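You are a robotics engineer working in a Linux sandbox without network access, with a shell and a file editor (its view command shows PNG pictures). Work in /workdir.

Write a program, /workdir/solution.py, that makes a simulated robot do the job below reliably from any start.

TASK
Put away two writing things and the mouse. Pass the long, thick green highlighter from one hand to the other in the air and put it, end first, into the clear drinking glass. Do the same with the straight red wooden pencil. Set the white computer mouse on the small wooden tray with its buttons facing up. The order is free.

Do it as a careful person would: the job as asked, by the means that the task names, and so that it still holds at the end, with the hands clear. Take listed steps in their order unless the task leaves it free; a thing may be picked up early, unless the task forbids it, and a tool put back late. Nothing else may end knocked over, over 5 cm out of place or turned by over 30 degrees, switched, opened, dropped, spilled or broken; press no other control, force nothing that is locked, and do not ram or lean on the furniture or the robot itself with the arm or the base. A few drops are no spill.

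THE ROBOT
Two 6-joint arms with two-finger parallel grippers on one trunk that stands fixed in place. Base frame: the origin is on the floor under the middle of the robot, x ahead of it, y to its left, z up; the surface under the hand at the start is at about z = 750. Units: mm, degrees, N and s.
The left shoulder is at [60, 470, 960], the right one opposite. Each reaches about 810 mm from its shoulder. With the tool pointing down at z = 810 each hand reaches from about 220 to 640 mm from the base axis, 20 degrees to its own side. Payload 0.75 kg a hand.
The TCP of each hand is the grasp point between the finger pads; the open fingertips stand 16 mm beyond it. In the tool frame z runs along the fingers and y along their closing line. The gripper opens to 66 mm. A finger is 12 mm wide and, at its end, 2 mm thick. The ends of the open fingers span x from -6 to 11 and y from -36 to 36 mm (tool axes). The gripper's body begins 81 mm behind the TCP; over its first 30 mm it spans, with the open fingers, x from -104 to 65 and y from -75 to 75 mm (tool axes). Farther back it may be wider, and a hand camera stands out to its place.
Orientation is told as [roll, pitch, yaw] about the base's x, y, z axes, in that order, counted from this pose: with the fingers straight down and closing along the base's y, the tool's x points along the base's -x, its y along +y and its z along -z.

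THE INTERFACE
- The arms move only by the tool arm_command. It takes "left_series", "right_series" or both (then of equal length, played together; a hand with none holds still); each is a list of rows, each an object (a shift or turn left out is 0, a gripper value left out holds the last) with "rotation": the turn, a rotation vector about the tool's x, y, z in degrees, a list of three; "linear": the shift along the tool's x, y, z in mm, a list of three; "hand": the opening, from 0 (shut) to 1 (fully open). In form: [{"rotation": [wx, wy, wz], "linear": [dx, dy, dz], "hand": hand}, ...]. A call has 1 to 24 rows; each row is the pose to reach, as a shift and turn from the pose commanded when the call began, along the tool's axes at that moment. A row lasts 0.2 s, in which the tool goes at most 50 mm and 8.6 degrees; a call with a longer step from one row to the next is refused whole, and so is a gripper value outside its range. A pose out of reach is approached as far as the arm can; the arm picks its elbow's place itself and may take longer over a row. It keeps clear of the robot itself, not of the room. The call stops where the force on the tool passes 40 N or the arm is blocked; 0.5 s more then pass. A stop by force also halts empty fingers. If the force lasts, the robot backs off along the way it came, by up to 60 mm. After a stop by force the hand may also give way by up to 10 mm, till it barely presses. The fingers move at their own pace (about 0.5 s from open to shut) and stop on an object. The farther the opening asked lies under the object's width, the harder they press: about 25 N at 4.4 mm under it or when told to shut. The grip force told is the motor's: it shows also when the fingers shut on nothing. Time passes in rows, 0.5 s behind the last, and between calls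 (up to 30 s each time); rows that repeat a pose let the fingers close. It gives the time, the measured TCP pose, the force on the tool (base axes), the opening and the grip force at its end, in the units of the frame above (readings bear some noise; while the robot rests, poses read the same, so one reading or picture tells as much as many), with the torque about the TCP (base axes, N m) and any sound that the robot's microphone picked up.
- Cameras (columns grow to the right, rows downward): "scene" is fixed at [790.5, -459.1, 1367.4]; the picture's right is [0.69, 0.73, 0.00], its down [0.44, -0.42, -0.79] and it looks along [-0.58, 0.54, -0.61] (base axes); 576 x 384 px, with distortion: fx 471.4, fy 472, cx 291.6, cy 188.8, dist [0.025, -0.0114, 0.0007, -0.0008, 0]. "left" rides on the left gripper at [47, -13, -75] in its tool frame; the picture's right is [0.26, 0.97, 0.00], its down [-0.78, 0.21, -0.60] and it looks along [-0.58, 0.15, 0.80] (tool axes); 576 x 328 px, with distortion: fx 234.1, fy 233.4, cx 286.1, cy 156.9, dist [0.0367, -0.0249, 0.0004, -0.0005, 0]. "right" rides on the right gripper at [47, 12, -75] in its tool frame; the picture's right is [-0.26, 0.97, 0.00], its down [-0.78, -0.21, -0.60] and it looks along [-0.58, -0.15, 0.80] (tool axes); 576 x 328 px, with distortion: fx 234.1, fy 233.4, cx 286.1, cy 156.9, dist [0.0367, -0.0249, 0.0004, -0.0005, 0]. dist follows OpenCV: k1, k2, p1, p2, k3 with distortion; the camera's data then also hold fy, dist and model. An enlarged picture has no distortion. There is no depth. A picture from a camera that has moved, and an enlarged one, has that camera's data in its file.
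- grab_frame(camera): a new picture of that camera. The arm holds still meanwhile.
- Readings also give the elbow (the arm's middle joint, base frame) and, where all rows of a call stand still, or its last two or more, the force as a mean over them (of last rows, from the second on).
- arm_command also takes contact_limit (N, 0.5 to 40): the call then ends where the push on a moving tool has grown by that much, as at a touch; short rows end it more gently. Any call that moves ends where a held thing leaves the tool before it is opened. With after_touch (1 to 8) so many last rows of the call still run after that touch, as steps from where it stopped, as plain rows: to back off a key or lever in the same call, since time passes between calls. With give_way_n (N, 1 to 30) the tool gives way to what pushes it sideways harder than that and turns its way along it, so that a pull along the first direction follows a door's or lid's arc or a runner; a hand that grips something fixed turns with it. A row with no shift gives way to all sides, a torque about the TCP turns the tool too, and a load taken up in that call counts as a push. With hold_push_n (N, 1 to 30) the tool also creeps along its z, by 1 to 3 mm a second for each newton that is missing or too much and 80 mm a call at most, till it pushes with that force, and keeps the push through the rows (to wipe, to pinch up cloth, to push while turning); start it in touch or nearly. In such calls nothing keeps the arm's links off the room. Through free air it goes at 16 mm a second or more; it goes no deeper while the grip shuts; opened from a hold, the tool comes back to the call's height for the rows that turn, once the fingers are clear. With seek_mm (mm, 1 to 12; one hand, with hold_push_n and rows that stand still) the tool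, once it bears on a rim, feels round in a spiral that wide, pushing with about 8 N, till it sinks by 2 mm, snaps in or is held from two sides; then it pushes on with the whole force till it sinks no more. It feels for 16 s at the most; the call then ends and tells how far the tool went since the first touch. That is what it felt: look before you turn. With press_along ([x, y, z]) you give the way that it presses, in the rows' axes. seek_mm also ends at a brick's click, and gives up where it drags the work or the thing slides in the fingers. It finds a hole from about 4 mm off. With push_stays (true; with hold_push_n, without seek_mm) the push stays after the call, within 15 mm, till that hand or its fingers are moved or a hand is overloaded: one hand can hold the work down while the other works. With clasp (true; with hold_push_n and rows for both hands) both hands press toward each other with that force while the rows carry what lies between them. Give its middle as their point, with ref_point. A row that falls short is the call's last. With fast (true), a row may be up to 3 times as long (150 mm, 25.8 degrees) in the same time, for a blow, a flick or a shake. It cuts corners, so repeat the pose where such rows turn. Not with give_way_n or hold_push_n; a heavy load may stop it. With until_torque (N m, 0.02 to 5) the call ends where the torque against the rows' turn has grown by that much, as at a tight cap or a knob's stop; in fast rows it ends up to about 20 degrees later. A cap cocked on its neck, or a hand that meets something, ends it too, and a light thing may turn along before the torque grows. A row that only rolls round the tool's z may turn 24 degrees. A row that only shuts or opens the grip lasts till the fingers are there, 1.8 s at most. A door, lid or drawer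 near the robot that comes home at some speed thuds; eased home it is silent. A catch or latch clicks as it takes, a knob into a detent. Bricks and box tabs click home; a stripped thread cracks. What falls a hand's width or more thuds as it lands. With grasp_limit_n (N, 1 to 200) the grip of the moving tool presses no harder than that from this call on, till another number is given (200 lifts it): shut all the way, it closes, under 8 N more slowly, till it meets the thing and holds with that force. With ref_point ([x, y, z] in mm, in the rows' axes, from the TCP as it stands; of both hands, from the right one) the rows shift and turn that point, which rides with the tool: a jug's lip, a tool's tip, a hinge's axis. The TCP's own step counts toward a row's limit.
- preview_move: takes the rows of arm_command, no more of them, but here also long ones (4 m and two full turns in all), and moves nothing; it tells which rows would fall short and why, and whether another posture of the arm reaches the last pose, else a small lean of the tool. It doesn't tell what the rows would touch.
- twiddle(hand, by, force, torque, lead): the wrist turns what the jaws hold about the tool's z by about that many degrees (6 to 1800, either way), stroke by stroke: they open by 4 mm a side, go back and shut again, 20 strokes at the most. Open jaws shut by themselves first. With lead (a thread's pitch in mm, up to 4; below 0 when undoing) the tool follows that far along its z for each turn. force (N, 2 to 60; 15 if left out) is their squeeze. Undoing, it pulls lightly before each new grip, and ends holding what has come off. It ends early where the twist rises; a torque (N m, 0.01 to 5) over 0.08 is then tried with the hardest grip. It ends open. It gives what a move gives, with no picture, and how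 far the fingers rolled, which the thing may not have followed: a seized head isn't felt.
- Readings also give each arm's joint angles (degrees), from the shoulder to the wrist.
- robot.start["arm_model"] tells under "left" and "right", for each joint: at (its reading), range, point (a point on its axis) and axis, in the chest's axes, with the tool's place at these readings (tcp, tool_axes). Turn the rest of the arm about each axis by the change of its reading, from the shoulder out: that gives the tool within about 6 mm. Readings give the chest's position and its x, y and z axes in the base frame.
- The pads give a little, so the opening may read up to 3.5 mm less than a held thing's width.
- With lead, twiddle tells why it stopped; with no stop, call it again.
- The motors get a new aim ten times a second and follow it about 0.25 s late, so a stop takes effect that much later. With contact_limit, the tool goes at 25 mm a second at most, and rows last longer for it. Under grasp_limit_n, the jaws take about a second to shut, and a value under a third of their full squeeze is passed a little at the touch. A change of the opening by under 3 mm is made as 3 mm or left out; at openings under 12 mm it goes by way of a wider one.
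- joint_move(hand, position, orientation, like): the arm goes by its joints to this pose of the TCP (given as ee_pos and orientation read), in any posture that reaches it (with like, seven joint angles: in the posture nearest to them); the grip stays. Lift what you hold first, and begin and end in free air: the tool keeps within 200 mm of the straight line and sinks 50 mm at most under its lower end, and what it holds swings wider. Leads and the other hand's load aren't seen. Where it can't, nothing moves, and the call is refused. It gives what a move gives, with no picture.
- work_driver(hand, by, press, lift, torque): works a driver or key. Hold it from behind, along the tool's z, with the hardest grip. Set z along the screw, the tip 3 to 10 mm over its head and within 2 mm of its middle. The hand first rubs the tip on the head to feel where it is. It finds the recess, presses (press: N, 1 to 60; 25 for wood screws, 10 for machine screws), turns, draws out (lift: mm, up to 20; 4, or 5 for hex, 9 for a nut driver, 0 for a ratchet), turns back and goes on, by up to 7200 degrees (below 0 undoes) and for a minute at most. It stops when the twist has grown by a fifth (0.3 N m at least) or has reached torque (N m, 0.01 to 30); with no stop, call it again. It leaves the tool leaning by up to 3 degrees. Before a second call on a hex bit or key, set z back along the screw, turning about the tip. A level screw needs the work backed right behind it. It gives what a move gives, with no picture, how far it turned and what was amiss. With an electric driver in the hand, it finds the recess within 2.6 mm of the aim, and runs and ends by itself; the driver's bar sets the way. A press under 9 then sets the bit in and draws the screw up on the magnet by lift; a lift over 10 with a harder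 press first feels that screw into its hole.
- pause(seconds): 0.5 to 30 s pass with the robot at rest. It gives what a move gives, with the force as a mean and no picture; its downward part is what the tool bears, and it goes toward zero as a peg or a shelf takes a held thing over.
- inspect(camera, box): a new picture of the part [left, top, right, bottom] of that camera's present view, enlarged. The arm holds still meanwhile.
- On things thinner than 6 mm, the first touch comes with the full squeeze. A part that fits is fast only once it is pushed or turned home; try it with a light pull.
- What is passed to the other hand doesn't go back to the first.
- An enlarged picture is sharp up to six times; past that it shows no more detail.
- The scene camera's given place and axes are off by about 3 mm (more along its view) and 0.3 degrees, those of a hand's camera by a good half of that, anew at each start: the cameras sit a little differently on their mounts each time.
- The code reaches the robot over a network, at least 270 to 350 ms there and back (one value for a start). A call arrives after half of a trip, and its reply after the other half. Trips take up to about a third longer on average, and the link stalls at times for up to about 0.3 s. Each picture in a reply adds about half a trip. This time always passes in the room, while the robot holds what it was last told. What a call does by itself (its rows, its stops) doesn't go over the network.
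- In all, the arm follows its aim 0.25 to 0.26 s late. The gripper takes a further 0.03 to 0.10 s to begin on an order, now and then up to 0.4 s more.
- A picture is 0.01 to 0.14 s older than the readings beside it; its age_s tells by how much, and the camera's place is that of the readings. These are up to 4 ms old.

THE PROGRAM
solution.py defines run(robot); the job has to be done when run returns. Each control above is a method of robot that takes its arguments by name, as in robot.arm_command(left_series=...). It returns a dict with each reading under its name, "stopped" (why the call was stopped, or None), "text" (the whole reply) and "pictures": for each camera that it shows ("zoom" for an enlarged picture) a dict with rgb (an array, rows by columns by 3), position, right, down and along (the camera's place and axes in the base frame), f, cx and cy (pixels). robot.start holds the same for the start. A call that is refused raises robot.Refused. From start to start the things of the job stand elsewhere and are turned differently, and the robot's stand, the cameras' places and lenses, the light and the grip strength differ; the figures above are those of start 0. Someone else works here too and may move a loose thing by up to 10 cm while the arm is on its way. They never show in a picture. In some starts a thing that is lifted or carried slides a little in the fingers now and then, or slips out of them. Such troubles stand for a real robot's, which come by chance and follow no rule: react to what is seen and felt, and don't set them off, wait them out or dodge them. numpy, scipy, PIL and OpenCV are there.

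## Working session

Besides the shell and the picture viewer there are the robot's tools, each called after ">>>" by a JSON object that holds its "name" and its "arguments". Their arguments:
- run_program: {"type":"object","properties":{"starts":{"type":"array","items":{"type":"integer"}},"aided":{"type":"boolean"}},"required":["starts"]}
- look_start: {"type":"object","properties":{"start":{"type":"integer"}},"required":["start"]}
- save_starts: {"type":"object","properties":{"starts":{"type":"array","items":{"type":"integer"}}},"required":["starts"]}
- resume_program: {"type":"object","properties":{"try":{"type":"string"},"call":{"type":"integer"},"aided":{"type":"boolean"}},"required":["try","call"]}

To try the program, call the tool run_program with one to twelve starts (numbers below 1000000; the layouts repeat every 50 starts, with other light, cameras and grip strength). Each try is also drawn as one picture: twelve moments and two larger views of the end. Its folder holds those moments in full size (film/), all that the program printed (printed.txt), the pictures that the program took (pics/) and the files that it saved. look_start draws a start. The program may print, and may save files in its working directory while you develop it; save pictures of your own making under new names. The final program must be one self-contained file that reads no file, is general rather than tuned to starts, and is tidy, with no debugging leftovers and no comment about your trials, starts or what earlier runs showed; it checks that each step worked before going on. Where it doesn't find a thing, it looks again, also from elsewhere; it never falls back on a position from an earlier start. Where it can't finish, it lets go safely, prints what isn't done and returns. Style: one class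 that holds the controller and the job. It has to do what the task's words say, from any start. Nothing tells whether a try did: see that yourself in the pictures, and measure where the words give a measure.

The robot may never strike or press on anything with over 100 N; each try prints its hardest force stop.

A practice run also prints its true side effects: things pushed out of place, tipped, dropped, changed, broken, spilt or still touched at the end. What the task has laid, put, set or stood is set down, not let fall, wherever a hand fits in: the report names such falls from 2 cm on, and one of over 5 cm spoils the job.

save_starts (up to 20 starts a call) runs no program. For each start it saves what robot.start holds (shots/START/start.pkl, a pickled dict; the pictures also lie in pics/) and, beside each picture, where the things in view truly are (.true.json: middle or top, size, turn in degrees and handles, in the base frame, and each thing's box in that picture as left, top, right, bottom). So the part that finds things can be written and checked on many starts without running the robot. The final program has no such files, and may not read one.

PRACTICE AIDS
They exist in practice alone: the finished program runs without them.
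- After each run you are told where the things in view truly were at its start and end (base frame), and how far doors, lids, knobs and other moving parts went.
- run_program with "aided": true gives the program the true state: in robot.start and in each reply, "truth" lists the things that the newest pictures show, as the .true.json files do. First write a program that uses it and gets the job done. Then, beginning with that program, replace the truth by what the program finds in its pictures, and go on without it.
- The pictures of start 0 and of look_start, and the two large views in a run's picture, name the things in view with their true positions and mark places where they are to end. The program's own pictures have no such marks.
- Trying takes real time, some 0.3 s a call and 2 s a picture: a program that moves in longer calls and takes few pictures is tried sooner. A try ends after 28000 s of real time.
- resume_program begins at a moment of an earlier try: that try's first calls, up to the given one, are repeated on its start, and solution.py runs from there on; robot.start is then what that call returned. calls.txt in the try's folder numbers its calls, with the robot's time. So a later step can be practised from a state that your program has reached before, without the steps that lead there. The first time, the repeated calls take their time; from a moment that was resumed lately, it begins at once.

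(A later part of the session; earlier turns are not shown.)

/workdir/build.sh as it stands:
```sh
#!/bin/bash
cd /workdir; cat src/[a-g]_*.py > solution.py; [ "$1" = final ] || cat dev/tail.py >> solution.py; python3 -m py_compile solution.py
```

>>> {"name": "run_program", "arguments": {"starts": [115,216,154,171,170,203,210,224], "aided": true}}

```text
start 115: the program ran to its end; ended at 235 s after 124 calls; force stops 0; side effects: none; picture: runs/027_start115/film.png
truly, at the start (base frame, mm): highlighter middle [453.0, 250.0, 758.0], turned -4.0 degrees; drinking glass middle [493.0, -58.0, 796.0], turned -58.0 degrees; pencil middle [320.0, 114.0, 754.0], turned -115.0 degrees; computer mouse middle [310.0, -48.0, 761.0], turned 115.0 degrees; wooden tray middle [400.0, -291.0, 756.0], turned -74.0 degrees; main mouse button middle [286.0, -74.0, 761.0], slid to -0.0 (shut 0.0, open 1.0); menu mouse button middle [275.0, -50.0, 761.0], slid to -0.0 (shut 0.0, open 1.0); patch lead plug middle [531.0, 207.0, 755.0], turned -11.0 degrees; recorder stop key middle [605.0, 226.0, 806.0], slid to -0.0 (shut 0.0, open 3.0); cassette middle [565.0, 100.0, 756.0], turned -87.0 degrees; recorder forward key middle [605.0, 253.0, 806.0], slid to -0.0 (shut 0.0, open 3.0); recorder rewind key middle [605.0, 280.0, 806.0], slid to -0.0 (shut 0.0, open 3.0); sponge middle [590.0, -300.0, 766.0]; recorder play key middle [605.0, 307.0, 806.0], slid to -0.0 (shut 0.0, open 3.0); patch lead middle [543.0, 329.0, 753.0]; recorder record key middle [605.0, 334.0, 806.0], slid to -0.0 (shut 0.0, open 3.0)
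truly, at the end (base frame, mm): highlighter middle [453.0, 250.0, 758.0], turned -4.0 degrees; drinking glass middle [493.0, -58.0, 796.0], turned -58.0 degrees; pencil middle [320.0, 114.0, 754.0], turned -115.0 degrees; computer mouse middle [403.0, -291.0, 768.0], turned -164.0 degrees; wooden tray middle [402.0, -291.0, 756.0], turned -73.0 degrees; menu mouse button middle [399.0, -327.0, 769.0], slid to -0.0 (shut 0.0, open 1.0); main mouse button middle [424.0, -320.0, 770.0], slid to -0.0 (shut 0.0, open 1.0); patch lead plug middle [547.0, 448.0, 755.0], turned -171.0 degrees; recorder record key middle [605.0, 334.0, 806.0], slid to -0.0 (shut 0.0, open 3.0); patch lead middle [543.0, 329.0, 753.0]; recorder play key middle [605.0, 307.0, 806.0], slid to -0.0 (shut 0.0, open 3.0)
truly, parts that move: main mouse button slides from 0 (shut) to 1 (open) mm: -0 at the start, -0 to -0 on the way, -0 at the end; menu mouse button slides from 0 (shut) to 1 (open) mm: -0 at the start, -0 to -0 on the way, -0 at the end; recorder stop key slides from 0 (shut) to 3 (open) mm: -0 at the start, -0 to -0 on the way, -0 at the end; recorder forward key slides from 0 (shut) to 3 (open) mm: -0 at the start, -0 to -0 on the way, -0 at the end; recorder rewind key slides from 0 (shut) to 3 (open) mm: -0 at the start, -0 to -0 on the way, -0 at the end; recorder play key slides from 0 (shut) to 3 (open) mm: -0 at the start, -0 to -0 on the way, -0 at the end; recorder record key slides from 0 (shut) to 3 (open) mm: -0 at the start, -0 to -0 on the way, -0 at the end; recorder lid turns from 0 (shut) to 95 (open) degrees: -0 at the start, -0 to -0 on the way, -0 at the end
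the mouse has left the right hand
the mouse is not seen at the tray
done {'mouse'}

start 216: the program ran to its end; ended at 221 s after 108 calls; force stops 0; side effects: none; picture: runs/027_start216/film.png
truly, at the start (base frame, mm): highlighter middle [457.0, 36.0, 758.0], turned -149.0 degrees; drinking glass middle [460.0, -91.0, 796.0], turned 88.0 degrees; pencil middle [295.0, 133.0, 754.0], turned 91.0 degrees; computer mouse middle [282.0, -77.0, 761.0], turned -162.0 degrees; wooden tray middle [390.0, -228.0, 756.0], turned 80.0 degrees; patch lead plug middle [531.0, 207.0, 755.0], turned -11.0 degrees; scroll wheel middle [290.0, -104.0, 763.0], turned to -0.0 degrees (shut 0.0, open 360.0); main mouse button middle [305.0, -104.0, 761.0], slid to -0.0 (shut 0.0, open 1.0); cassette middle [565.0, 100.0, 756.0], turned -87.0 degrees; menu mouse button middle [279.0, -112.0, 761.0], slid to -0.0 (shut 0.0, open 1.0); recorder stop key middle [605.0, 226.0, 806.0], slid to -0.0 (shut 0.0, open 3.0); recorder forward key middle [605.0, 253.0, 806.0], slid to -0.0 (shut 0.0, open 3.0); recorder rewind key middle [605.0, 280.0, 806.0], slid to -0.0 (shut 0.0, open 3.0); recorder play key middle [605.0, 307.0, 806.0], slid to -0.0 (shut 0.0, open 3.0); patch lead middle [543.0, 329.0, 753.0]; recorder record key middle [605.0, 334.0, 806.0], slid to -0.0 (shut 0.0, open 3.0)
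truly, at the end (base frame, mm): highlighter middle [457.0, 36.0, 758.0], turned -149.0 degrees; drinking glass middle [460.0, -91.0, 796.0], turned 88.0 degrees; pencil middle [295.0, 133.0, 754.0], turned 91.0 degrees; computer mouse middle [399.0, -227.0, 767.0], turned -10.0 degrees; wooden tray middle [399.0, -228.0, 756.0], turned 80.0 degrees; scroll wheel middle [404.0, -200.0, 772.0], turned to -0.0 degrees (shut 0.0, open 360.0); main mouse button middle [392.0, -193.0, 770.0], slid to -0.0 (shut 0.0, open 1.0); menu mouse button middle [418.0, -198.0, 770.0], slid to -0.0 (shut 0.0, open 1.0); patch lead middle [543.0, 329.0, 753.0]; recorder record key middle [605.0, 334.0, 806.0], slid to -0.0 (shut 0.0, open 3.0); recorder play key middle [605.0, 307.0, 806.0], slid to -0.0 (shut 0.0, open 3.0)
truly, parts that move: scroll wheel turns from 0 (shut) to 360 (open) degrees: -0 at the start, -0 to -0 on the way, -0 at the end; main mouse button slides from 0 (shut) to 1 (open) mm: -0 at the start, -0 to -0 on the way, -0 at the end; menu mouse button slides from 0 (shut) to 1 (open) mm: -0 at the start, -0 to -0 on the way, -0 at the end; recorder stop key slides from 0 (shut) to 3 (open) mm: -0 at the start, -0 to -0 on the way, -0 at the end; recorder forward key slides from 0 (shut) to 3 (open) mm: -0 at the start, -0 to -0 on the way, -0 at the end; recorder rewind key slides from 0 (shut) to 3 (open) mm: -0 at the start, -0 to -0 on the way, -0 at the end; recorder play key slides from 0 (shut) to 3 (open) mm: -0 at the start, -0 to -0 on the way, -0 at the end; recorder record key slides from 0 (shut) to 3 (open) mm: -0 at the start, -0 to -0 on the way, -0 at the end
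the mouse has left the right hand
the mouse is not seen at the tray
done {'mouse'}

start 154: the program ran to its end; ended at 223 s after 114 calls; force stops 0; side effects: none; picture: runs/027_start154/film.png
truly, at the start (base frame, mm): highlighter middle [468.0, 123.0, 758.0], turned 59.0 degrees; drinking glass middle [512.0, -99.0, 796.0], turned 110.0 degrees; pencil middle [408.0, 163.0, 754.0], turned -90.0 degrees; computer mouse middle [299.0, 16.0, 761.0], turned 68.0 degrees; wooden tray middle [329.0, -159.0, 756.0], turned -43.0 degrees; menu mouse button middle [274.0, 40.0, 761.0], slid to -0.0 (shut 0.0, open 1.0); scroll wheel middle [273.0, 26.0, 763.0], turned to -0.0 degrees (shut 0.0, open 360.0); main mouse button middle [264.0, 16.0, 761.0], slid to -0.0 (shut 0.0, open 1.0); cassette middle [565.0, 150.0, 756.0], turned -87.0 degrees
truly, at the end (base frame, mm): highlighter middle [468.0, 123.0, 758.0], turned 59.0 degrees; drinking glass middle [512.0, -99.0, 796.0], turned 110.0 degrees; pencil middle [408.0, 163.0, 754.0], turned -90.0 degrees; computer mouse middle [328.0, -158.0, 769.0], turned 47.0 degrees; wooden tray middle [329.0, -158.0, 756.0], turned -43.0 degrees; patch lead middle [543.0, 379.0, 753.0]; recorder play key middle [605.0, 357.0, 806.0], slid to -0.0 (shut 0.0, open 3.0); recorder rewind key middle [605.0, 330.0, 806.0], slid to -0.0 (shut 0.0, open 3.0); recorder forward key middle [605.0, 303.0, 806.0], slid to -0.0 (shut 0.0, open 3.0); main mouse button middle [295.0, -145.0, 769.0], slid to -0.0 (shut 0.0, open 1.0)
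truly, parts that move: menu mouse button slides from 0 (shut) to 1 (open) mm: -0 at the start, -0 to -0 on the way, -0 at the end; scroll wheel turns from 0 (shut) to 360 (open) degrees: -0 at the start, -0 to -0 on the way, 0 at the end; main mouse button slides from 0 (shut) to 1 (open) mm: -0 at the start, -0 to -0 on the way, -0 at the end; recorder record key slides from 0 (shut) to 3 (open) mm: -0 at the start, -0 to -0 on the way, -0 at the end; recorder play key slides from 0 (shut) to 3 (open) mm: -0 at the start, -0 to -0 on the way, -0 at the end; recorder rewind key slides from 0 (shut) to 3 (open) mm: -0 at the start, -0 to -0 on the way, -0 at the end; recorder forward key slides from 0 (shut) to 3 (open) mm: -0 at the start, -0 to -0 on the way, -0 at the end; recorder stop key slides from 0 (shut) to 3 (open) mm: -0 at the start, -0 to -0 on the way, -0 at the end
the mouse has left the right hand
the mouse is not seen at the tray
done {'mouse'}

start 171: the program ran to its end; ended at 234 s after 116 calls; force stops 0; side effects: none; picture: runs/027_start171/film.png
truly, at the start (base frame, mm): highlighter middle [375.0, 181.0, 758.0], turned 96.0 degrees; drinking glass middle [486.0, 5.0, 796.0], turned -12.0 degrees; pencil middle [316.0, 203.0, 754.0], turned -101.0 degrees; computer mouse middle [291.0, -14.0, 761.0], turned 13.0 degrees; wooden tray middle [460.0, -198.0, 756.0], turned -42.0 degrees; menu mouse button middle [297.0, 21.0, 761.0], slid to -0.0 (shut 0.0, open 1.0); main mouse button middle [271.0, 15.0, 761.0], slid to -0.0 (shut 0.0, open 1.0); patch lead plug middle [531.0, 257.0, 755.0], turned -11.0 degrees; cassette middle [565.0, 150.0, 756.0], turned -87.0 degrees; recorder stop key middle [605.0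, 276.0, 806.0], slid to -0.0 (shut 0.0, open 3.0); sponge middle [590.0, -250.0, 766.0]; recorder forward key middle [605.0, 303.0, 806.0], slid to -0.0 (shut 0.0, open 3.0); recorder rewind key middle [605.0, 330.0, 806.0], slid to -0.0 (shut 0.0, open 3.0); recorder play key middle [605.0, 357.0, 806.0], slid to -0.0 (shut 0.0, open 3.0); patch lead middle [543.0, 379.0, 753.0]; recorder record key middle [605.0, 384.0, 806.0], slid to -0.0 (shut 0.0, open 3.0)
truly, at the end (base frame, mm): highlighter middle [375.0, 181.0, 758.0], turned 96.0 degrees; drinking glass middle [486.0, 5.0, 796.0], turned -12.0 degrees; pencil middle [316.0, 203.0, 754.0], turned -101.0 degrees; computer mouse middle [459.0, -198.0, 768.0], turned 48.0 degrees; wooden tray middle [459.0, -199.0, 756.0], turned -42.0 degrees; patch lead middle [543.0, 379.0, 753.0]; recorder rewind key middle [605.0, 330.0, 806.0], slid to -0.0 (shut 0.0, open 3.0); main mouse button middle [425.0, -186.0, 769.0], slid to -0.0 (shut 0.0, open 1.0); scroll wheel middle [438.0, -180.0, 772.0], turned to 0.0 degrees (shut 0.0, open 360.0); recorder forward key middle [605.0, 303.0, 806.0], slid to -0.0 (shut 0.0, open 3.0)
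truly, parts that move: menu mouse button slides from 0 (shut) to 1 (open) mm: -0 at the start, -0 to -0 on the way, -0 at the end; main mouse button slides from 0 (shut) to 1 (open) mm: -0 at the start, -0 to -0 on the way, -0 at the end; recorder stop key slides from 0 (shut) to 3 (open) mm: -0 at the start, -0 to -0 on the way, -0 at the end; recorder forward key slides from 0 (shut) to 3 (open) mm: -0 at the start, -0 to -0 on the way, -0 at the end; recorder rewind key slides from 0 (shut) to 3 (open) mm: -0 at the start, -0 to -0 on the way, -0 at the end; recorder play key slides from 0 (shut) to 3 (open) mm: -0 at the start, -0 to -0 on the way, -0 at the end; recorder record key slides from 0 (shut) to 3 (open) mm: -0 at the start, -0 to -0 on the way, -0 at the end; scroll wheel turns from 0 (shut) to 360 (open) degrees: -0 at the start, -0 to -0 on the way, 0 at the end
the mouse has left the right hand
the mouse is not seen at the tray
done {'mouse'}

start 170: the program ran to its end; ended at 149 s after 75 calls; force stops 0; side effects: none; picture: runs/027_start170/film.png
truly, at the start (base frame, mm): highlighter middle [447.0, 237.0, 758.0], turned -27.0 degrees; drinking glass middle [471.0, -56.0, 796.0], turned 110.0 degrees; pencil middle [277.0, 283.0, 754.0], turned 104.0 degrees; computer mouse middle [361.0, -5.0, 761.0], turned 0.0 degrees; wooden tray middle [394.0, -281.0, 756.0], turned -160.0 degrees; scroll wheel middle [361.0, 23.0, 763.0], turned to -0.0 degrees (shut 0.0, open 360.0); main mouse button middle [347.0, 28.0, 761.0], slid to -0.0 (shut 0.0, open 1.0); menu mouse button middle [374.0, 28.0, 761.0], slid to -0.0 (shut 0.0, open 1.0); patch lead plug middle [531.0, 257.0, 755.0], turned -11.0 degrees; recorder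 stop key middle [605.0, 276.0, 806.0], slid to -0.0 (shut 0.0, open 3.0); recorder forward key middle [605.0, 303.0, 806.0], slid to -0.0 (shut 0.0, open 3.0); recorder rewind key middle [605.0, 330.0, 806.0], slid to -0.0 (shut 0.0, open 3.0); cassette middle [565.0, 150.0, 756.0], turned -87.0 degrees; recorder play key middle [605.0, 357.0, 806.0], slid to -0.0 (shut 0.0, open 3.0); recorder record key middle [605.0, 384.0, 806.0], slid to -0.0 (shut 0.0, open 3.0); patch lead middle [543.0, 379.0, 753.0]
truly, at the end (base frame, mm): highlighter middle [447.0, 237.0, 758.0], turned -27.0 degrees; drinking glass middle [471.0, -56.0, 796.0], turned 110.0 degrees; pencil middle [277.0, 283.0, 754.0], turned 104.0 degrees; computer mouse middle [401.0, -282.0, 769.0], turned -62.0 degrees; wooden tray middle [394.0, -281.0, 756.0], turned -159.0 degrees; menu mouse button middle [436.0, -278.0, 773.0], slid to -0.0 (shut 0.0, open 1.0); scroll wheel middle [425.0, -269.0, 774.0], turned to 0.0 degrees (shut 0.0, open 360.0); main mouse button middle [423.0, -255.0, 772.0], slid to -0.0 (shut 0.0, open 1.0); patch lead plug middle [547.0, 498.0, 755.0], turned -171.0 degrees; patch lead middle [543.0, 379.0, 753.0]; recorder record key middle [605.0, 384.0, 806.0], slid to -0.0 (shut 0.0, open 3.0); recorder play key middle [605.0, 357.0, 806.0], slid to -0.0 (shut 0.0, open 3.0); recorder rewind key middle [605.0, 330.0, 806.0], slid to -0.0 (shut 0.0, open 3.0); recorder forward key middle [605.0, 303.0, 806.0], slid to -0.0 (shut 0.0, open 3.0)
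truly, parts that move: scroll wheel turns from 0 (shut) to 360 (open) degrees: -0 at the start, -0 to -0 on the way, 0 at the end; main mouse button slides from 0 (shut) to 1 (open) mm: -0 at the start, -0 to -0 on the way, -0 at the end; menu mouse button slides from 0 (shut) to 1 (open) mm: -0 at the start, -0 to -0 on the way, -0 at the end; recorder stop key slides from 0 (shut) to 3 (open) mm: -0 at the start, -0 to -0 on the way, -0 at the end; recorder forward key slides from 0 (shut) to 3 (open) mm: -0 at the start, -0 to -0 on the way, -0 at the end; recorder rewind key slides from 0 (shut) to 3 (open) mm: -0 at the start, -0 to -0 on the way, -0 at the end; recorder play key slides from 0 (shut) to 3 (open) mm: -0 at the start, -0 to -0 on the way, -0 at the end; recorder record key slides from 0 (shut) to 3 (open) mm: -0 at the start, -0 to -0 on the way, -0 at the end
the mouse has left the right hand
done {'mouse'}

start 203: the program ran to its end; ended at 216 s after 116 calls; force stops 0; side effects: none; picture: runs/027_start203/film.png
truly, at the start (base frame, mm): highlighter middle [529.0, 159.0, 758.0], turned -67.0 degrees; drinking glass middle [566.0, -43.0, 796.0], turned -140.0 degrees; pencil middle [437.0, 98.0, 754.0], turned 114.0 degrees; computer mouse middle [369.0, -75.0, 761.0], turned 12.0 degrees; wooden tray middle [424.0, -246.0, 756.0], turned -162.0 degrees; menu mouse button middle [375.0, -40.0, 761.0], slid to -0.0 (shut 0.0, open 1.0); main mouse button middle [349.0, -46.0, 761.0], slid to -0.0 (shut 0.0, open 1.0); scroll wheel middle [363.0, -48.0, 763.0], turned to -0.0 degrees (shut 0.0, open 360.0); patch lead plug middle [581.0, 207.0, 755.0], turned -11.0 degrees; cassette middle [615.0, 100.0,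 756.0], turned -87.0 degrees; recorder stop key middle [655.0, 226.0, 806.0], slid to -0.0 (shut 0.0, open 3.0); recorder forward key middle [655.0, 253.0, 806.0], slid to -0.0 (shut 0.0, open 3.0); recorder rewind key middle [655.0, 280.0, 806.0], slid to -0.0 (shut 0.0, open 3.0); patch lead middle [593.0, 329.0, 753.0]; recorder play key middle [655.0, 307.0, 806.0], slid to -0.0 (shut 0.0, open 3.0); recorder record key middle [655.0, 334.0, 806.0], slid to -0.0 (shut 0.0, open 3.0)
truly, at the end (base frame, mm): highlighter middle [529.0, 159.0, 758.0], turned -67.0 degrees; drinking glass middle [566.0, -43.0, 796.0], turned -140.0 degrees; pencil middle [437.0, 98.0, 754.0], turned 114.0 degrees; computer mouse middle [422.0, -241.0, 768.0], turned -72.0 degrees; wooden tray middle [423.0, -242.0, 756.0], turned -162.0 degrees; menu mouse button middle [458.0, -243.0, 769.0], slid to -0.0 (shut 0.0, open 1.0); scroll wheel middle [449.0, -232.0, 771.0], turned to 0.0 degrees (shut 0.0, open 360.0); main mouse button middle [449.0, -218.0, 769.0], slid to -0.0 (shut 0.0, open 1.0); patch lead plug middle [597.0, 448.0, 755.0], turned -171.0 degrees
truly, parts that move: menu mouse button slides from 0 (shut) to 1 (open) mm: -0 at the start, -0 to -0 on the way, -0 at the end; main mouse button slides from 0 (shut) to 1 (open) mm: -0 at the start, -0 to -0 on the way, -0 at the end; scroll wheel turns from 0 (shut) to 360 (open) degrees: -0 at the start, -0 to -0 on the way, 0 at the end; recorder stop key slides from 0 (shut) to 3 (open) mm: -0 at the start, -0 to -0 on the way, -0 at the end; recorder forward key slides from 0 (shut) to 3 (open) mm: -0 at the start, -0 to -0 on the way, -0 at the end; recorder rewind key slides from 0 (shut) to 3 (open) mm: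 -0 at the start, -0 to -0 on the way, -0 at the end; recorder play key slides from 0 (shut) to 3 (open) mm: -0 at the start, -0 to -0 on the way, -0 at the end; recorder record key slides from 0 (shut) to 3 (open) mm: -0 at the start, -0 to -0 on the way, -0 at the end
the mouse has left the right hand
the mouse is not seen at the tray
done {'mouse'}

start 210: the program ran to its end; ended at 329 s after 168 calls; force stops 0; side effects: none; picture: runs/027_start210/film.png
truly, at the start (base frame, mm): highlighter middle [520.0, 218.0, 758.0], turned 113.0 degrees; drinking glass middle [569.0, -147.0, 796.0], turned 179.0 degrees; pencil middle [355.0, 113.0, 754.0], turned -149.0 degrees; computer mouse middle [441.0, -30.0, 761.0], turned -72.0 degrees; wooden tray middle [456.0, -230.0, 756.0], turned -79.0 degrees; main mouse button middle [468.0, -7.0, 761.0], slid to -0.0 (shut 0.0, open 1.0); menu mouse button middle [476.0, -33.0, 761.0], slid to -0.0 (shut 0.0, open 1.0); patch lead plug middle [581.0, 207.0, 755.0], turned -11.0 degrees; cassette middle [615.0, 100.0, 756.0], turned -87.0 degrees; recorder stop key middle [655.0, 226.0, 806.0], slid to -0.0 (shut 0.0, open 3.0); recorder forward key middle [655.0, 253.0, 806.0], slid to -0.0 (shut 0.0, open 3.0); recorder rewind key middle [655.0, 280.0, 806.0], slid to -0.0 (shut 0.0, open 3.0); recorder play key middle [655.0, 307.0, 806.0], slid to -0.0 (shut 0.0, open 3.0); patch lead middle [593.0, 329.0, 753.0]; sponge middle [640.0, -300.0, 766.0]
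truly, at the end (base frame, mm): highlighter middle [520.0, 218.0, 758.0], turned 113.0 degrees; drinking glass middle [569.0, -147.0, 796.0], turned 179.0 degrees; pencil middle [355.0, 113.0, 754.0], turned -149.0 degrees; computer mouse middle [462.0, -234.0, 769.0], turned -168.0 degrees; wooden tray middle [461.0, -234.0, 756.0], turned -78.0 degrees; menu mouse button middle [456.0, -269.0, 770.0], slid to -0.0 (shut 0.0, open 1.0); scroll wheel middle [468.0, -262.0, 772.0], turned to 0.0 degrees (shut 0.0, open 360.0); main mouse button middle [482.0, -263.0, 770.0], slid to -0.0 (shut 0.0, open 1.0)
truly, parts that move: main mouse button slides from 0 (shut) to 1 (open) mm: -0 at the start, -0 to -0 on the way, -0 at the end; menu mouse button slides from 0 (shut) to 1 (open) mm: -0 at the start, -0 to -0 on the way, -0 at the end; recorder stop key slides from 0 (shut) to 3 (open) mm: -0 at the start, -0 to -0 on the way, -0 at the end; recorder forward key slides from 0 (shut) to 3 (open) mm: -0 at the start, -0 to -0 on the way, -0 at the end; recorder rewind key slides from 0 (shut) to 3 (open) mm: -0 at the start, -0 to -0 on the way, -0 at the end; recorder play key slides from 0 (shut) to 3 (open) mm: -0 at the start, -0 to -0 on the way, -0 at the end; scroll wheel turns from 0 (shut) to 360 (open) degrees: -0 at the start, -0 to -0 on the way, 0 at the end; recorder record key slides from 0 (shut) to 3 (open) mm: -0 at the start, -0 to -0 on the way, -0 at the end
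the mouse has left the right hand
the mouse has left the right hand
the mouse has left the right hand
the mouse is not seen at the tray
done {'mouse'}

start 224: the program ran to its end; ended at 422 s after 190 calls; force stops 0; side effects: none; picture: runs/027_start224/film.png
truly, at the start (base frame, mm): highlighter middle [378.0, 132.0, 758.0], turned -99.0 degrees; drinking glass middle [451.0, -45.0, 796.0], turned 93.0 degrees; pencil middle [249.0, 202.0, 754.0], turned -135.0 degrees; computer mouse middle [266.0, -76.0, 761.0], turned -171.0 degrees; wooden tray middle [263.0, -221.0, 756.0], turned -28.0 degrees; main mouse button middle [285.0, -106.0, 761.0], slid to -0.0 (shut 0.0, open 1.0); scroll wheel middle [271.0, -104.0, 763.0], turned to -0.0 degrees (shut 0.0, open 360.0); menu mouse button middle [258.0, -110.0, 761.0], slid to -0.0 (shut 0.0, open 1.0); sponge middle [540.0, -300.0, 766.0]; patch lead plug middle [481.0, 207.0, 755.0], turned -11.0 degrees; cassette middle [515.0, 100.0, 756.0], turned -87.0 degrees; recorder stop key middle [555.0, 226.0, 806.0], slid to -0.0 (shut 0.0, open 3.0); rechargeable battery middle [650.0, -90.0, 757.0], turned -90.0 degrees; recorder forward key middle [555.0, 253.0, 806.0], slid to -0.0 (shut 0.0, open 3.0); rechargeable battery middle [650.0, -60.0, 757.0], turned -90.0 degrees; recorder rewind key middle [555.0, 280.0, 806.0], slid to -0.0 (shut 0.0, open 3.0)
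truly, at the end (base frame, mm): highlighter middle [378.0, 132.0, 758.0], turned -99.0 degrees; drinking glass middle [451.0, -45.0, 796.0], turned 93.0 degrees; pencil middle [249.0, 202.0, 754.0], turned -135.0 degrees; computer mouse middle [265.0, -218.0, 768.0], turned 64.0 degrees; wooden tray middle [264.0, -218.0, 756.0], turned -26.0 degrees; main mouse button middle [229.0, -215.0, 770.0], slid to -0.0 (shut 0.0, open 1.0); patch lead plug middle [497.0, 448.0, 755.0], turned -171.0 degrees; scroll wheel middle [240.0, -205.0, 771.0], turned to -0.0 degrees (shut 0.0, open 360.0); usb stick middle [521.0, 533.0, 754.0], turned -70.0 degrees; menu mouse button middle [241.0, -191.0, 768.0], slid to -0.0 (shut 0.0, open 1.0); recorder record key middle [555.0, 334.0, 806.0], slid to -0.0 (shut 0.0, open 3.0); sponge middle [540.0, -300.0, 766.0]; patch lead middle [493.0, 329.0, 753.0]; recorder play key middle [555.0, 307.0, 806.0], slid to -0.0 (shut 0.0, open 3.0); recorder rewind key middle [555.0, 280.0, 806.0], slid to -0.0 (shut 0.0, open 3.0)
truly, parts that move: main mouse button slides from 0 (shut) to 1 (open) mm: -0 at the start, -0 to -0 on the way, -0 at the end; scroll wheel turns from 0 (shut) to 360 (open) degrees: -0 at the start, -0 to -0 on the way, -0 at the end; menu mouse button slides from 0 (shut) to 1 (open) mm: -0 at the start, -0 to -0 on the way, -0 at the end; recorder stop key slides from 0 (shut) to 3 (open) mm: -0 at the start, -0 to -0 on the way, -0 at the end; recorder forward key slides from 0 (shut) to 3 (open) mm: -0 at the start, -0 to -0 on the way, -0 at the end; recorder rewind key slides from 0 (shut) to 3 (open) mm: -0 at the start, -0 to -0 on the way, -0 at the end; recorder record key slides from 0 (shut) to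 3 (open) mm: -0 at the start, -0 to -0 on the way, -0 at the end; recorder play key slides from 0 (shut) to 3 (open) mm: -0 at the start, -0 to -0 on the way, -0 at the end
the pencil is nowhere to be seen
the mouse has left the right hand
the mouse is not seen at the tray
done {'mouse'}
```

```bash
cd /workdir && ./build.sh && wc -l src/*.py && ls runs/027_start224 runs/027_start224/pics | head -80 && head -80 runs/027_start224/dbg.txt
```

```text
  101 src/a_geometry.py
  135 src/b_shapes.py
  165 src/c_pictures.py
  273 src/d_body.py
  269 src/e_moving.py
  177 src/f_seeing.py
  383 src/g_job.py
 1503 total
runs/027_start224:
calls.txt
dbg.txt
film
film.png
fit_004.jpg
fit_005.jpg
fit_006.jpg
fit_007.jpg
fit_008.jpg
fit_009.jpg
fit_010.jpg
fit_011.jpg
fit_014.jpg
fit_016.jpg
fit_018.jpg
fit_021.jpg
fit_024.jpg
fit_026.jpg
fit_030.jpg
fit_032.jpg
fit_034.jpg
fit_037.jpg
fit_040.jpg
fit_042.jpg
fit_044.jpg
fit_046.jpg
fit_047.jpg
fit_048.jpg
fit_049.jpg
fit_051.jpg
fit_052.jpg
fit_053.jpg
fit_054.jpg
fit_057.jpg
fit_061.jpg
fit_067.jpg
fit_072.jpg
fit_075.jpg
fit_077.jpg
fit_080.jpg
fit_084.jpg
fit_087.jpg
fit_090.jpg
fit_093.jpg
fit_095.jpg
fit_098.jpg
fit_101.jpg
fit_107.jpg
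fit_109.jpg
fit_111.jpg
fit_114.jpg
fit_118.jpg
fit_121.jpg
fit_124.jpg
fit_125.jpg
fit_126.jpg
fit_128.jpg
fit_131.jpg
fit_135.jpg
fit_140.jpg
fit_149.jpg
fit_150.jpg
fit_152.jpg
fit_154.jpg
fit_157.jpg
fit_158.jpg
fit_160.jpg
fit_161.jpg
fit_162.jpg
fit_163.jpg
fit_166.jpg
fit_169.jpg
fit_171.jpg
fit_176.jpg
fit_178.jpg
fit_179.jpg
fit_183.jpg
fit_184.jpg
fit_188.jpg
[4 4s]   adopt highlighter scene True  [374.  124.  758.5] sup 0.99 (array([374.8, 127.8, 758.5]), [-0.16, -0.99, 0.0])
[5 4s]   adopt pencil scene False  [216. 168. 754.] sup 0.54 
[6 4s]   adopt pencil scene False  [258. 210. 754.] sup 0.68 
[7 4s]   adopt pencil scene False  [ 232. -256.  754.] sup 0.33 
[8 4s]   adopt pencil scene False  [174. 134. 754.] sup 0.39 
[9 4s]   adopt mouse scene True  [262. -80. 750.] sup 0.98 (array([262.5, -79.7, 750. ]), [0.17, -0.99, 0.0])
[10 4s]   adopt tray scene True  [ 262. -224.  750.] sup 0.98 (array([ 260.8, -224.7,  750. ]), [-0.88, 0.47, 0.0])
[11 4s]   adopt glass scene True  [448. -48. 750.] sup 1.00 (array([448.6, -47.3, 750. ]), [1.0, -0.0, -0.0])
[13 18s] travel left [ 346.2   47.3 1023. ] miss [-0.3  0.2 -0.9] [-0.3 -0.1  0.2] q [ 56  36  44   0 102  -1] w 66.0 F [-15.7, 24.3, -11.5] cpu 0.1
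[14 18s]   see left sur 8 high 0.90[28.6 50.2 -6.8] left 0.96 mous 0.49 REJ tray 0.00 REJ
[15 23s] travel left [338.2   0.4 956.5] miss [-0.8 -0.4 -3.5] [0.2 0.1 0.4] q [ 64  44  46 -22  95 -51] w 66.0 F [-1.3, 4.0, 3.1] cpu 0.0
[16 23s]   see left sur 12 glas 0.21 REJ left 1.00 mous 0.29 REJ tray 0.10 REJ
[17 29s] travel left [369.9 111.1 937. ] miss [-0.1  0.3 -0.4] [0. 0. 0.] q [ 43  14  99  10  52 -74] w 66.0 F [13.6, -13.7, -0.2] cpu 0.0
[18 29s]   see left sur 16 glas 0.26 REJ high 0.69[-21.8   9.3 -15.3] left 0.99 mous 0.71[-22.2   8.5 -17.1] tray 0.95[-22.9   8.1 -18.6]
[20 37s] travel left [365.   31.4 925.4] miss [ 0.8 -0.4 -1. ] [-0.2  0.   0. ] q [53 42 48 -1 95 18] w 66.0 F [-17.0, 24.5, -7.4] cpu 0.1
[21 37s]   see left sur 8 glas 0.06 REJ high 0.29 REJ left 0.85 mous 0.32 REJ tray 0.00 REJ
[23 44s] travel left [259.4  66.  929.8] miss [-0.5 -0.5 -0.1] [0. 0. 0.] q [ 68   9 105 -21  47  85] w 66.0 F [6.6, -17.0, 0.6] cpu 0.1
[24 44s]   see left sur 6 glas 0.24 REJ high 0.00 REJ left 1.00
[25 49s] travel left [343.6  75.3 932.1] miss [0.3 0.2 0.7] [0.1 0.  0.2] q [46 19 88 18 64 58] w 66.0 F [-13.7, 12.3, -4.5] cpu 0.0
[26 49s]   see left sur 1 high 0.41 REJ left 1.00
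[28 55s] travel left [ 300.1  470.2 1080.2] miss [1.  1.  1.6] [ 0.  -0.3  0.2] q [  0 -23 105  -6  99   3] w 66.0 F [1.5, -1.0, -8.5] cpu 0.0
[29 60s] travel right [ 305.6 -164.  1020.6] miss [0.6 0.7 1. ] [0.1 0.  0.2] q [51  8 87  0 87 -2] w 66.0 F [-9.4, -13.5, -6.9] cpu 0.0
[30 60s]   see right sur 4 glas 0.91[-8.2 17.2 -3.5] high 0.97[ -6.3  17.4 -12.9] mous 0.98[-7.6 16.  -7.6] righ 1.00 tray 1.00[-9.  15.1 -1.5]
[31 65s] travel right [ 301.8 -116.   954.3] miss [-0.5  0.3 -0.6] [ 0.1 -0.3 -0.2] q [ 62  17  89 -14  76 -46] w 66.0 F [0.6, 0.3, 4.9] cpu 0.0
[32 65s]   see right sur 4 glas 0.98[-2.3 -0.3 -2.5] high 0.96[-2.6  0.1 -2.5] mous 0.92[-2.7 -0.  -1. ] righ 0.94 tray 0.98[-2.5 -0.2 -0.5]
[33 70s] travel right [ 325.3 -228.9  934.4] miss [ 0.2 -0.1  0. ] [-0.1 -0.2 -0.2] q [ 34  -5 124  22  44 -84] w 66.0 F [11.9, 9.1, -0.5] cpu 0.0
[34 70s]   see right sur 2 glas 1.00[0.8 1.  1.3] high 1.00[0.5 0.9 1.2] mous 0.93[0.3 1.1 0.5] righ 0.86 tray 1.00[0.3 1.3 0.3]
[36 78s] travel right [ 347.1 -120.3  924.5] miss [0.6 0.3 0.6] [ 0.2 -0.1  0.1] q [48 32 70  7 92 15] w 66.0 F [-13.5, -15.9, -3.4] cpu 0.1
[37 78s]   see right sur 2 glas 0.90[ 0.5 -0.7 -0. ] mous 0.97[ 0.2 -0.7 -0. ] righ 1.00 tray 1.00[ 0.3 -0.8 -0.1]
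[39 86s] travel right [ 216.6 -175.8  926.9] miss [-0.1 -0.4 -0.5] [ 0.2 -0.   0.1] q [ 69 -11 132 -17  38  90] w 66.0 F [6.5, 11.6, 0.5] cpu 0.1
[40 86s]   see right sur 3 high 0.98[ 1.   1.8 -0.2] mous 0.99[ 0.5  1.5 -0.1] righ 0.94 tray 0.95[ 0.1  1.5 -0.1]
[41 91s] travel right [ 299.9 -191.1  929.5] miss [0.9 1.2 2.2] [-0.2 -0.1 -0.4] q [ 38   0 119  29  51  46] w 66.0 F [-12.6, -8.4, -1.9] cpu 0.0
[42 91s]   see right sur 1 mous 0.98[ 0.5 -0.8  0.6] righ 1.00 tray 0.99[ 0.5 -0.7  0.5]
[43 96s] travel right [ 299.9 -469.8 1080.2] miss [-0.3 -1.4  1.6] [ 0.2 -0.2 -0.2] q [  0 -23 108   2  93  -1] w 66.0 F [-8.6, 1.3, -9.3] cpu 0.0
[44 96s]   see scene sur 5 glas 1.00[-0.2  0.1 -0. ] high 0.99[-0.1 -0.3  0. ]
[44 96s] DONE find ['highlighter'] cpu 0
[46 96s]   adopt pencil scene False  [218. 168. 754.] sup 0.54 
[47 96s]   adopt pencil scene False  [262. 210. 754.] sup 0.66 
[48 96s]   adopt pencil scene False  [ 238. -256.  762.] sup 0.33 
[49 96s]   adopt pencil scene False  [180. 126. 754.] sup 0.34 
[51 96s]   adopt pencil scene False  [218. 168. 754.] sup 0.53 
[52 96s]   adopt pencil scene False  [262. 210. 754.] sup 0.66 
[53 96s]   adopt pencil scene False  [ 238. -256.  762.] sup 0.33 
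[54 96s]   adopt pencil scene False  [180. 126. 754.] sup 0.34 
[56 110s] travel right [378.1 -60.2 996.4] miss [-0.5  1.   0.3] [-0.2 -0.  -0.2] q [52 32 55  3 90 -2] w 66.0 F [-15.0, -18.5, -7.8] cpu 0.0
[57 110s]   adopt pencil right False  [224. 170. 754.] sup 1.00 
[57 110s]   adopt pencil right False  [266. 214. 754.] sup 0.67 
[57 110s]   adopt pencil right False  [496. 264. 754.] sup 0.67 
[57 110s]   adopt pencil right False  [486. 222. 754.] sup 0.67 
[59 117s] travel right [ 299.9 -469.8 1080.2] miss [-0.4  1.5  2.9] [-0.3 -0.3 -0.4] q [  0 -23 108   3  94  -1] w 66.0 F [4.4, 1.5, -4.4] cpu 0.1
[60 122s] travel left [366.6 212.  996.1] miss [ 2.3 -0.8  1.6] [-0.1 -0.7  0.3] q [40  7 90 -6 82  1] w 66.0 F [-8.5, 7.2, -1.5] cpu 0.0
[61 122s]   adopt pencil left False  [638. 368. 754.] sup 0.61 
[61 122s]   adopt pencil left False  [646. 416. 754.] sup 0.61 
[61 122s]   adopt pencil left False  [484. 192. 754.] sup 0.61 
[61 122s]   adopt pencil left False  [492. 234. 754.] sup 0.61 
[62 127s] travel left [ 300.1  470.2 1080.2] miss [ 0.  -1.3  0.8] [ 0.1 -0.1  0.4] q [  0 -23 106  -6 100   3] w 66.0 F [1.0, -1.0, -8.5] cpu 0.0
[63 131s] travel right [ 366.4 -213.   996.4] miss [ 1.9 -0.1  1.6] [ 0.2 -0.4 -0.1] q [40  7 93  2 76 -2] w 66.0 F [-10.5, -10.4, -4.1] cpu 0.0
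[65 136s] travel right [ 299.9 -469.8 1080.2] miss [-0.4  0.7  1.4] [-0.1 -0.1 -0.1] q [  0 -23 108   2  93  -1] w 66.0 F [1.8, 2.3, -8.9] cpu 0.0
[66 139s] travel left [352.2 356.6 996.1] miss [ 0.2 -2.7  2.6] [ 0.4 -0.6  0.2] q [ 22 -10 109  -6  80   1] w 66.0 F [-12.1, 4.5, -4.8] cpu 0.0
[67 139s]   adopt pencil left False  [668. 424. 754.] sup 0.98 
[67 139s]   adopt pencil left False  [494. 202. 754.] sup 0.98 
[67 139s]   adopt pencil left False  [658. 382. 754.] sup 0.98 
[67 139s]   adopt pencil left False  [504. 244. 754.] sup 0.98 
[68 143s] travel left [ 300.1  470.2 1080.2] miss [1.4 0.6 1.1] [-0.1 -0.1  0.2] q [  0 -23 105  -6 100   3] w 66.0 F [1.4, 0.9, -8.8] cpu 0.0
[69 146s] travel right [ 351.7 -357.5  996.4] miss [0.6 1.3 1.8] [-0.3 -0.5 -0.1] q [ 21  -9 112   3  73  -3] w 66.0 F [-10.8, -5.1, -3.6] cpu 0.0
[71 150s] travel right [252.  -65.1 996.4] miss [0.8 0.3 1.6] [0.2 0.2 0.1] q [64 16 80  2 81 -2] w 66.0 F [-7.4, -17.6, -6.3] cpu 0.0
[72 150s]   adopt pencil right False  [280. 230. 754.] sup 0.44 
[72 150s]   adopt pencil right False  [236. 186. 754.] sup 0.90 
[72 150s]   adopt pencil right False  [490. 238. 754.] sup 0.90 
[72 150s]   adopt pencil right False  [480. 192. 754.] sup 0.90 
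[73 156s] travel right [ 299.9 -469.8 1080.2] miss [-0.4  0.1  2.1] [-0.1 -0.2 -0.4] q [  0 -23 108   2  93  -1] w 66.0 F [-8.0, 1.4, -8.7] cpu 0.0
[74 161s] travel left [240.9 220.5 996.1] miss [ 0.4 -0.9  2.5] [-0.2 -0.4  0. ] q [ 54 -10 110  -6  80   1] w 66.0 F [-7.6, 10.1, -4.2] cpu 0.0
[75 161s]   adopt pencil left True  [240. 166. 754.] sup 0.87 (array([240.6, 166.6, 754. ]), [-0.74, -0.68, 0.0])
[76 166s] travel left [160.3 215.8 947.3] miss [-0.6 -0.5 -0. ] [-0.  -0.1  0.1] q [ 77 -18 129 -20  63  62] w 66.0 F [4.0, -13.0, 3.0] cpu 0.0
[77 166s]   see left sur 0 high 0.00 REJ penc 0.00 REJ
[79 174s] travel left [259.3 258.9 947.3] miss [ 2.6 -1.3  2.8] [-0.7 -0.5 -0.2] q [ 39 -14 125   8  63 -60] w 66.0 F [-9.8, 5.9, -3.5] cpu 0.1
[80 174s]   see left sur 54 high 0.70[-9.9 -1.3 -1.4] mous 0.83[-9.7 -1.6 -3.5] penc 0.65 REJ tray 0.93[-9.8 -2.1 -4.2]
[82 182s] travel left [ 300.1  470.2 1080.2] miss [1.9 0.6 2.7] [-0.1 -0.6 -0. ] q [  0 -22 103  -6 101   2] w 66.0 F [-9.9, -1.1, -10.2] cpu 0.0
[83 187s] travel right [ 240.9 -221.5  996.4] miss [0.7 1.2 1.8] [ 0.2 -0.6 -0.6] q [ 54 -10 113   2  73  -3] w 66.0 F [-7.7, -9.1, -3.7] cpu 0.0
[84 187s]   adopt pencil right False  [480. 232. 754.] sup 0.47 
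```

```bash
cd /workdir && cat src/f_seeing.py
```

```text
    # ------------------------------------------------------------ seeing

    def picture(self, camera, box=None):
        if box is None:
            view = develop(self.robot.grab_frame(camera=camera)["pictures"][camera])
        else:
            view = develop(self.robot.inspect(camera=camera, box=box)["pictures"]["zoom"])
        view.camera = camera
        if camera in HANDS:
            self.note_pose(camera, view.pose @ inv(self.arms[camera].mount), self.arms[camera].q)
        return view

    def close_up(self, point, radius=110):
        """An enlarged picture of the scene round a point; the whole scene where the point lies outside it."""
        seen = place(inv(self.overview.pose), point)
        middle, half = pixels(self.overview, seen), radius * self.overview.focal / max(seen[2], 100)
        box = np.clip([middle - half, middle + half], 0, self.overview.size - 1).astype(int)
        return self.picture("scene", box.ravel().tolist() if (box[1] - box[0]).min() > 20 else None)

    def view_of(self, camera, name):
        if camera in HANDS:
            return self.picture(camera)
        return self.close_up(self.spot(name) + [0, 0, 50 * (name == "glass")])

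    def confirm(self, names, cameras):
        """Looks at the named things with each camera in turn. Returns the things that were seen where expected."""
        seen = set()
        for camera in cameras:
            seen.update(self.absorb(self.view_of(camera, names[0]), self.anchors))
        return seen & set(names)

    def sighted(self, view, name, points):
        """Where these points of a thing lie in the picture, and which of them show there, but for its contents."""
        camera, points = self.locate_camera(view, self.mean)[0], place(self.pose(name), points)
        where = pixels(view, place(inv(camera), points))
        inside = (np.abs(where - view.size / 2) < view.size / 2).all(1)
        screens = [each for each in OPAQUE if HOMES[each] != name]
        return where, inside & ~self.hidden(view.camera, camera[:3, 3], name, points, screens)

    def in_sight(self, view, name):
        """The share of a thing that lies in the picture and is not hidden."""
        return self.sighted(view, name, GLASS_RIM if name == "glass" else THINGS[name].cloud)[1].mean()

    def red_throughout(self, view):
        """Whether red shows all along what is taken for the pencil, which tells it from a bent red lead."""
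        where, shows = self.sighted(view, "pencil", block((-82, -55, -35, -15, 5, 25, 45, 65), [0], [0]))
        return (sample(view.shades["red"], where[None])[0][shows] > 0.12).all()

    def white_on_top(self, view):
        """Whether what is taken for the mouse is white, which tells it from the empty tray."""
        where, shows = self.sighted(view, "mouse", mouse_top(oval(80, 34, 2.8, 16)))
        return sample(view.shades["white"], where[None])[0] @ shows > 0.7 * shows.sum()

    def adopt(self, view, name, guesses, spread, least_sight=0.7):
        """Tries each guessed pose against a picture and keeps the best, if the picture bears it out."""
        before = self.mean.copy(), self.cov.copy(), dict(self.anchors)
        best, highest = None, 0
        for guess in guesses:
            self.lay(name, guess, spread)
            fit = self.match(view, [name])
            if fit.support.get(name, 0) > 0.72 and fit.score > highest and self.in_sight(view, name) > least_sight:
                best, highest = (fit, guess), fit.score
        if best is not None:
            self.lay(name, best[1], spread)
            self.mean, self.cov = best[0].mean, (best[0].cov + best[0].cov.T) / 2
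            if name != "mouse" or self.white_on_top(view):
                return True
        self.mean, self.cov, self.anchors = before
        return False

    def search(self, view, name):
        """Looks for a thing anywhere on the table in this picture."""
        for guess in patches(view, self.locate_camera(view, self.mean)[0], THINGS[name]):
            near = self.close_up(guess[:3, 3] + [0, 0, THINGS[name].patch[1]]) if view.camera == "scene" else view
            turns = (0,) if name in ("glass", "tray") else (0, 180)
            guess, spread = self.resting(name, guess)
            if self.adopt(near, name, [guess @ frame(axes=turn(0, 0, angle)) for angle in turns], spread):
                return True
        return False

    def viewpoint(self, hand, target, azimuth, elevation, distance, spin=0):
        """A tool pose whose camera sees the target just beyond the fingertips, looking down along the azimuth."""
        sight = np.array([-0.3, 0, 0.954])
        axes = turn(0, 0, azimuth) @ turn(0, elevation - 72.5, 0) @ DOWN @ turn(*sight * spin)
        return frame(target - axes @ (self.arms[hand].mount[:3, 3] + sight * distance), axes)

    def survey(self, hand, target, aside=0, elevation=70, distance=300, spin=0):
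        """Takes a picture of a place on the table with a hand's camera, from as near this angle as the arm gets."""
        obstacles, outward = self.obstacles(hand), target - self.arms[hand].shoulder
        options = []
        for back, lower, further in itertools.product(range(0, 300, 50), (0, 12), (0, 60)):
            pose = self.viewpoint(hand, target - back * direction(heading(outward)), heading(outward) + aside,
                                  elevation - lower, distance + further, spin)
            options.append((back / 40 + lower / 8 + further / 40, raised(pose, max(0, TABLE + 150 - pose[2, 3]))))
        pose, _ = self.cheapest(options, lambda pose: self.cost(hand, pose, obstacles, least_gap=30))
        if pose is not None:
            self.travel(hand, pose)
        return self.picture(hand)

    def watch(self, hand, target, name, points):
        """Points a free hand's camera at the target, from where it sees these points past the other hand."""
        obstacles = self.obstacles(hand)
        self.open_wide(hand)
        options = []
        for aside, elevation, distance in itertools.product((0, -25, 25, -50, 50), (60, 47, 36), (230, 300, 400)):
            pose = self.viewpoint(hand, target, heading(target - self.arms[hand].shoulder) + aside, elevation, distance)
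            covered = self.hidden(hand, place(pose, self.arms[hand].mount[:3, 3]), name, points).mean()
            options.append((10 * covered + distance / 100 + abs(elevation - 50) / 15 + abs(aside) / 60, pose))
        pose, _ = self.cheapest(options, lambda pose: self.cost(hand, pose, obstacles, least_gap=45))
        if pose is not None:
            self.travel(hand, pose)

    def still_there(self, view, name):
        """Whether the picture shows a loose thing where it was last seen."""
        if name not in self.anchors:
            return False
        self.loosen(name, NUDGED)
        return name in self.absorb(view, self.anchors) and self.in_sight(view, name) > 0.55

    def found_in_scene(self, name):
        if name in self.anchors and self.still_there(self.view_of("scene", name), name):
            return True
        return self.search(self.picture("scene"), name)

    def found_by_hand(self, name, target):
        """Looks at a place from the nearest free hand. What turns up anew has to show from another side as well."""
        hand = min(HANDS, key=lambda hand: (bool(self.load(hand)), norm(self.arms[hand].shoulder - target)))
        if not self.load(other(hand)):
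            self.park(other(hand))
        self.open_wide(hand)
        view = self.survey(hand, target, distance=340)
        if self.still_there(view, name):
            return True
        last = self.pose(name) if name in self.anchors else None
        if not self.search(view, name):
            return False
        views = (self.survey(hand, self.spot(name), aside, 58) for aside in (35, -35))
        if (name != "pencil" or self.red_throughout(view)) and any(self.still_there(each, name) for each in views):
            return True
        self.anchors.pop(name) if last is None else self.lay(name, last)
        return False

    def find(self, name):
        """Makes sure where a loose thing is: where it was last seen, anywhere in the scene, or from the hands."""
        if self.found_in_scene(name):
            return
        places = [np.array([self.inland + x, y, TABLE]) for x in (70, -70) for y in (0, 160, -160, 320, -320)]
        if name in self.anchors:
            places = [self.spot(name)] + sorted(places, key=lambda each: norm(each - self.spot(name)))
        for hand in sorted(HANDS, key=lambda hand: bool(self.load(hand))):
            self.make_room(hand, places[0])
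        if self.found_in_scene(name):
            return
        if not any(self.found_by_hand(name, target) for target in places + [each + (70, 80, 0) for each in places]):
            self.anchors.pop(name, None)
            raise RuntimeError(f"the {name} is nowhere to be seen")

    def prepare(self):
        """Maps the things with the scene camera, then finds each arm's offsets by looking at them from all sides."""
        for hand in HANDS:
            self.jump(hand, self.posture(hand, self.parking(hand)))
        scene = self.picture("scene")
        for name in THINGS:
            self.search(scene, name)
        self.inland = np.mean([self.spot(name)[0] for name in self.anchors] or self.inland)
        for hand, side in zip(HANDS, (1, -1)):
            shoulder = self.arms[hand].shoulder
            nearest = sorted((self.spot(name) for name in self.anchors), key=lambda spot: norm(spot - shoulder))
            target = np.mean(nearest[:3] or [[self.inland, 150 * side, TABLE]], 0)
            for aside, elevation, distance, spin in ((0, 75, 360, 0), (10, 80, 290, 70), (-35, 52, 300, 20),
                                                     (0, 88, 260, -20), (35, 52, 300, -30), (0, 70, 280, -80)):
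                view = self.survey(hand, target, aside * side, elevation, distance, spin * side)
                self.absorb(view, [*self.anchors, hand])
            self.park(hand)
        for name in THINGS:
            self.find(name)
```

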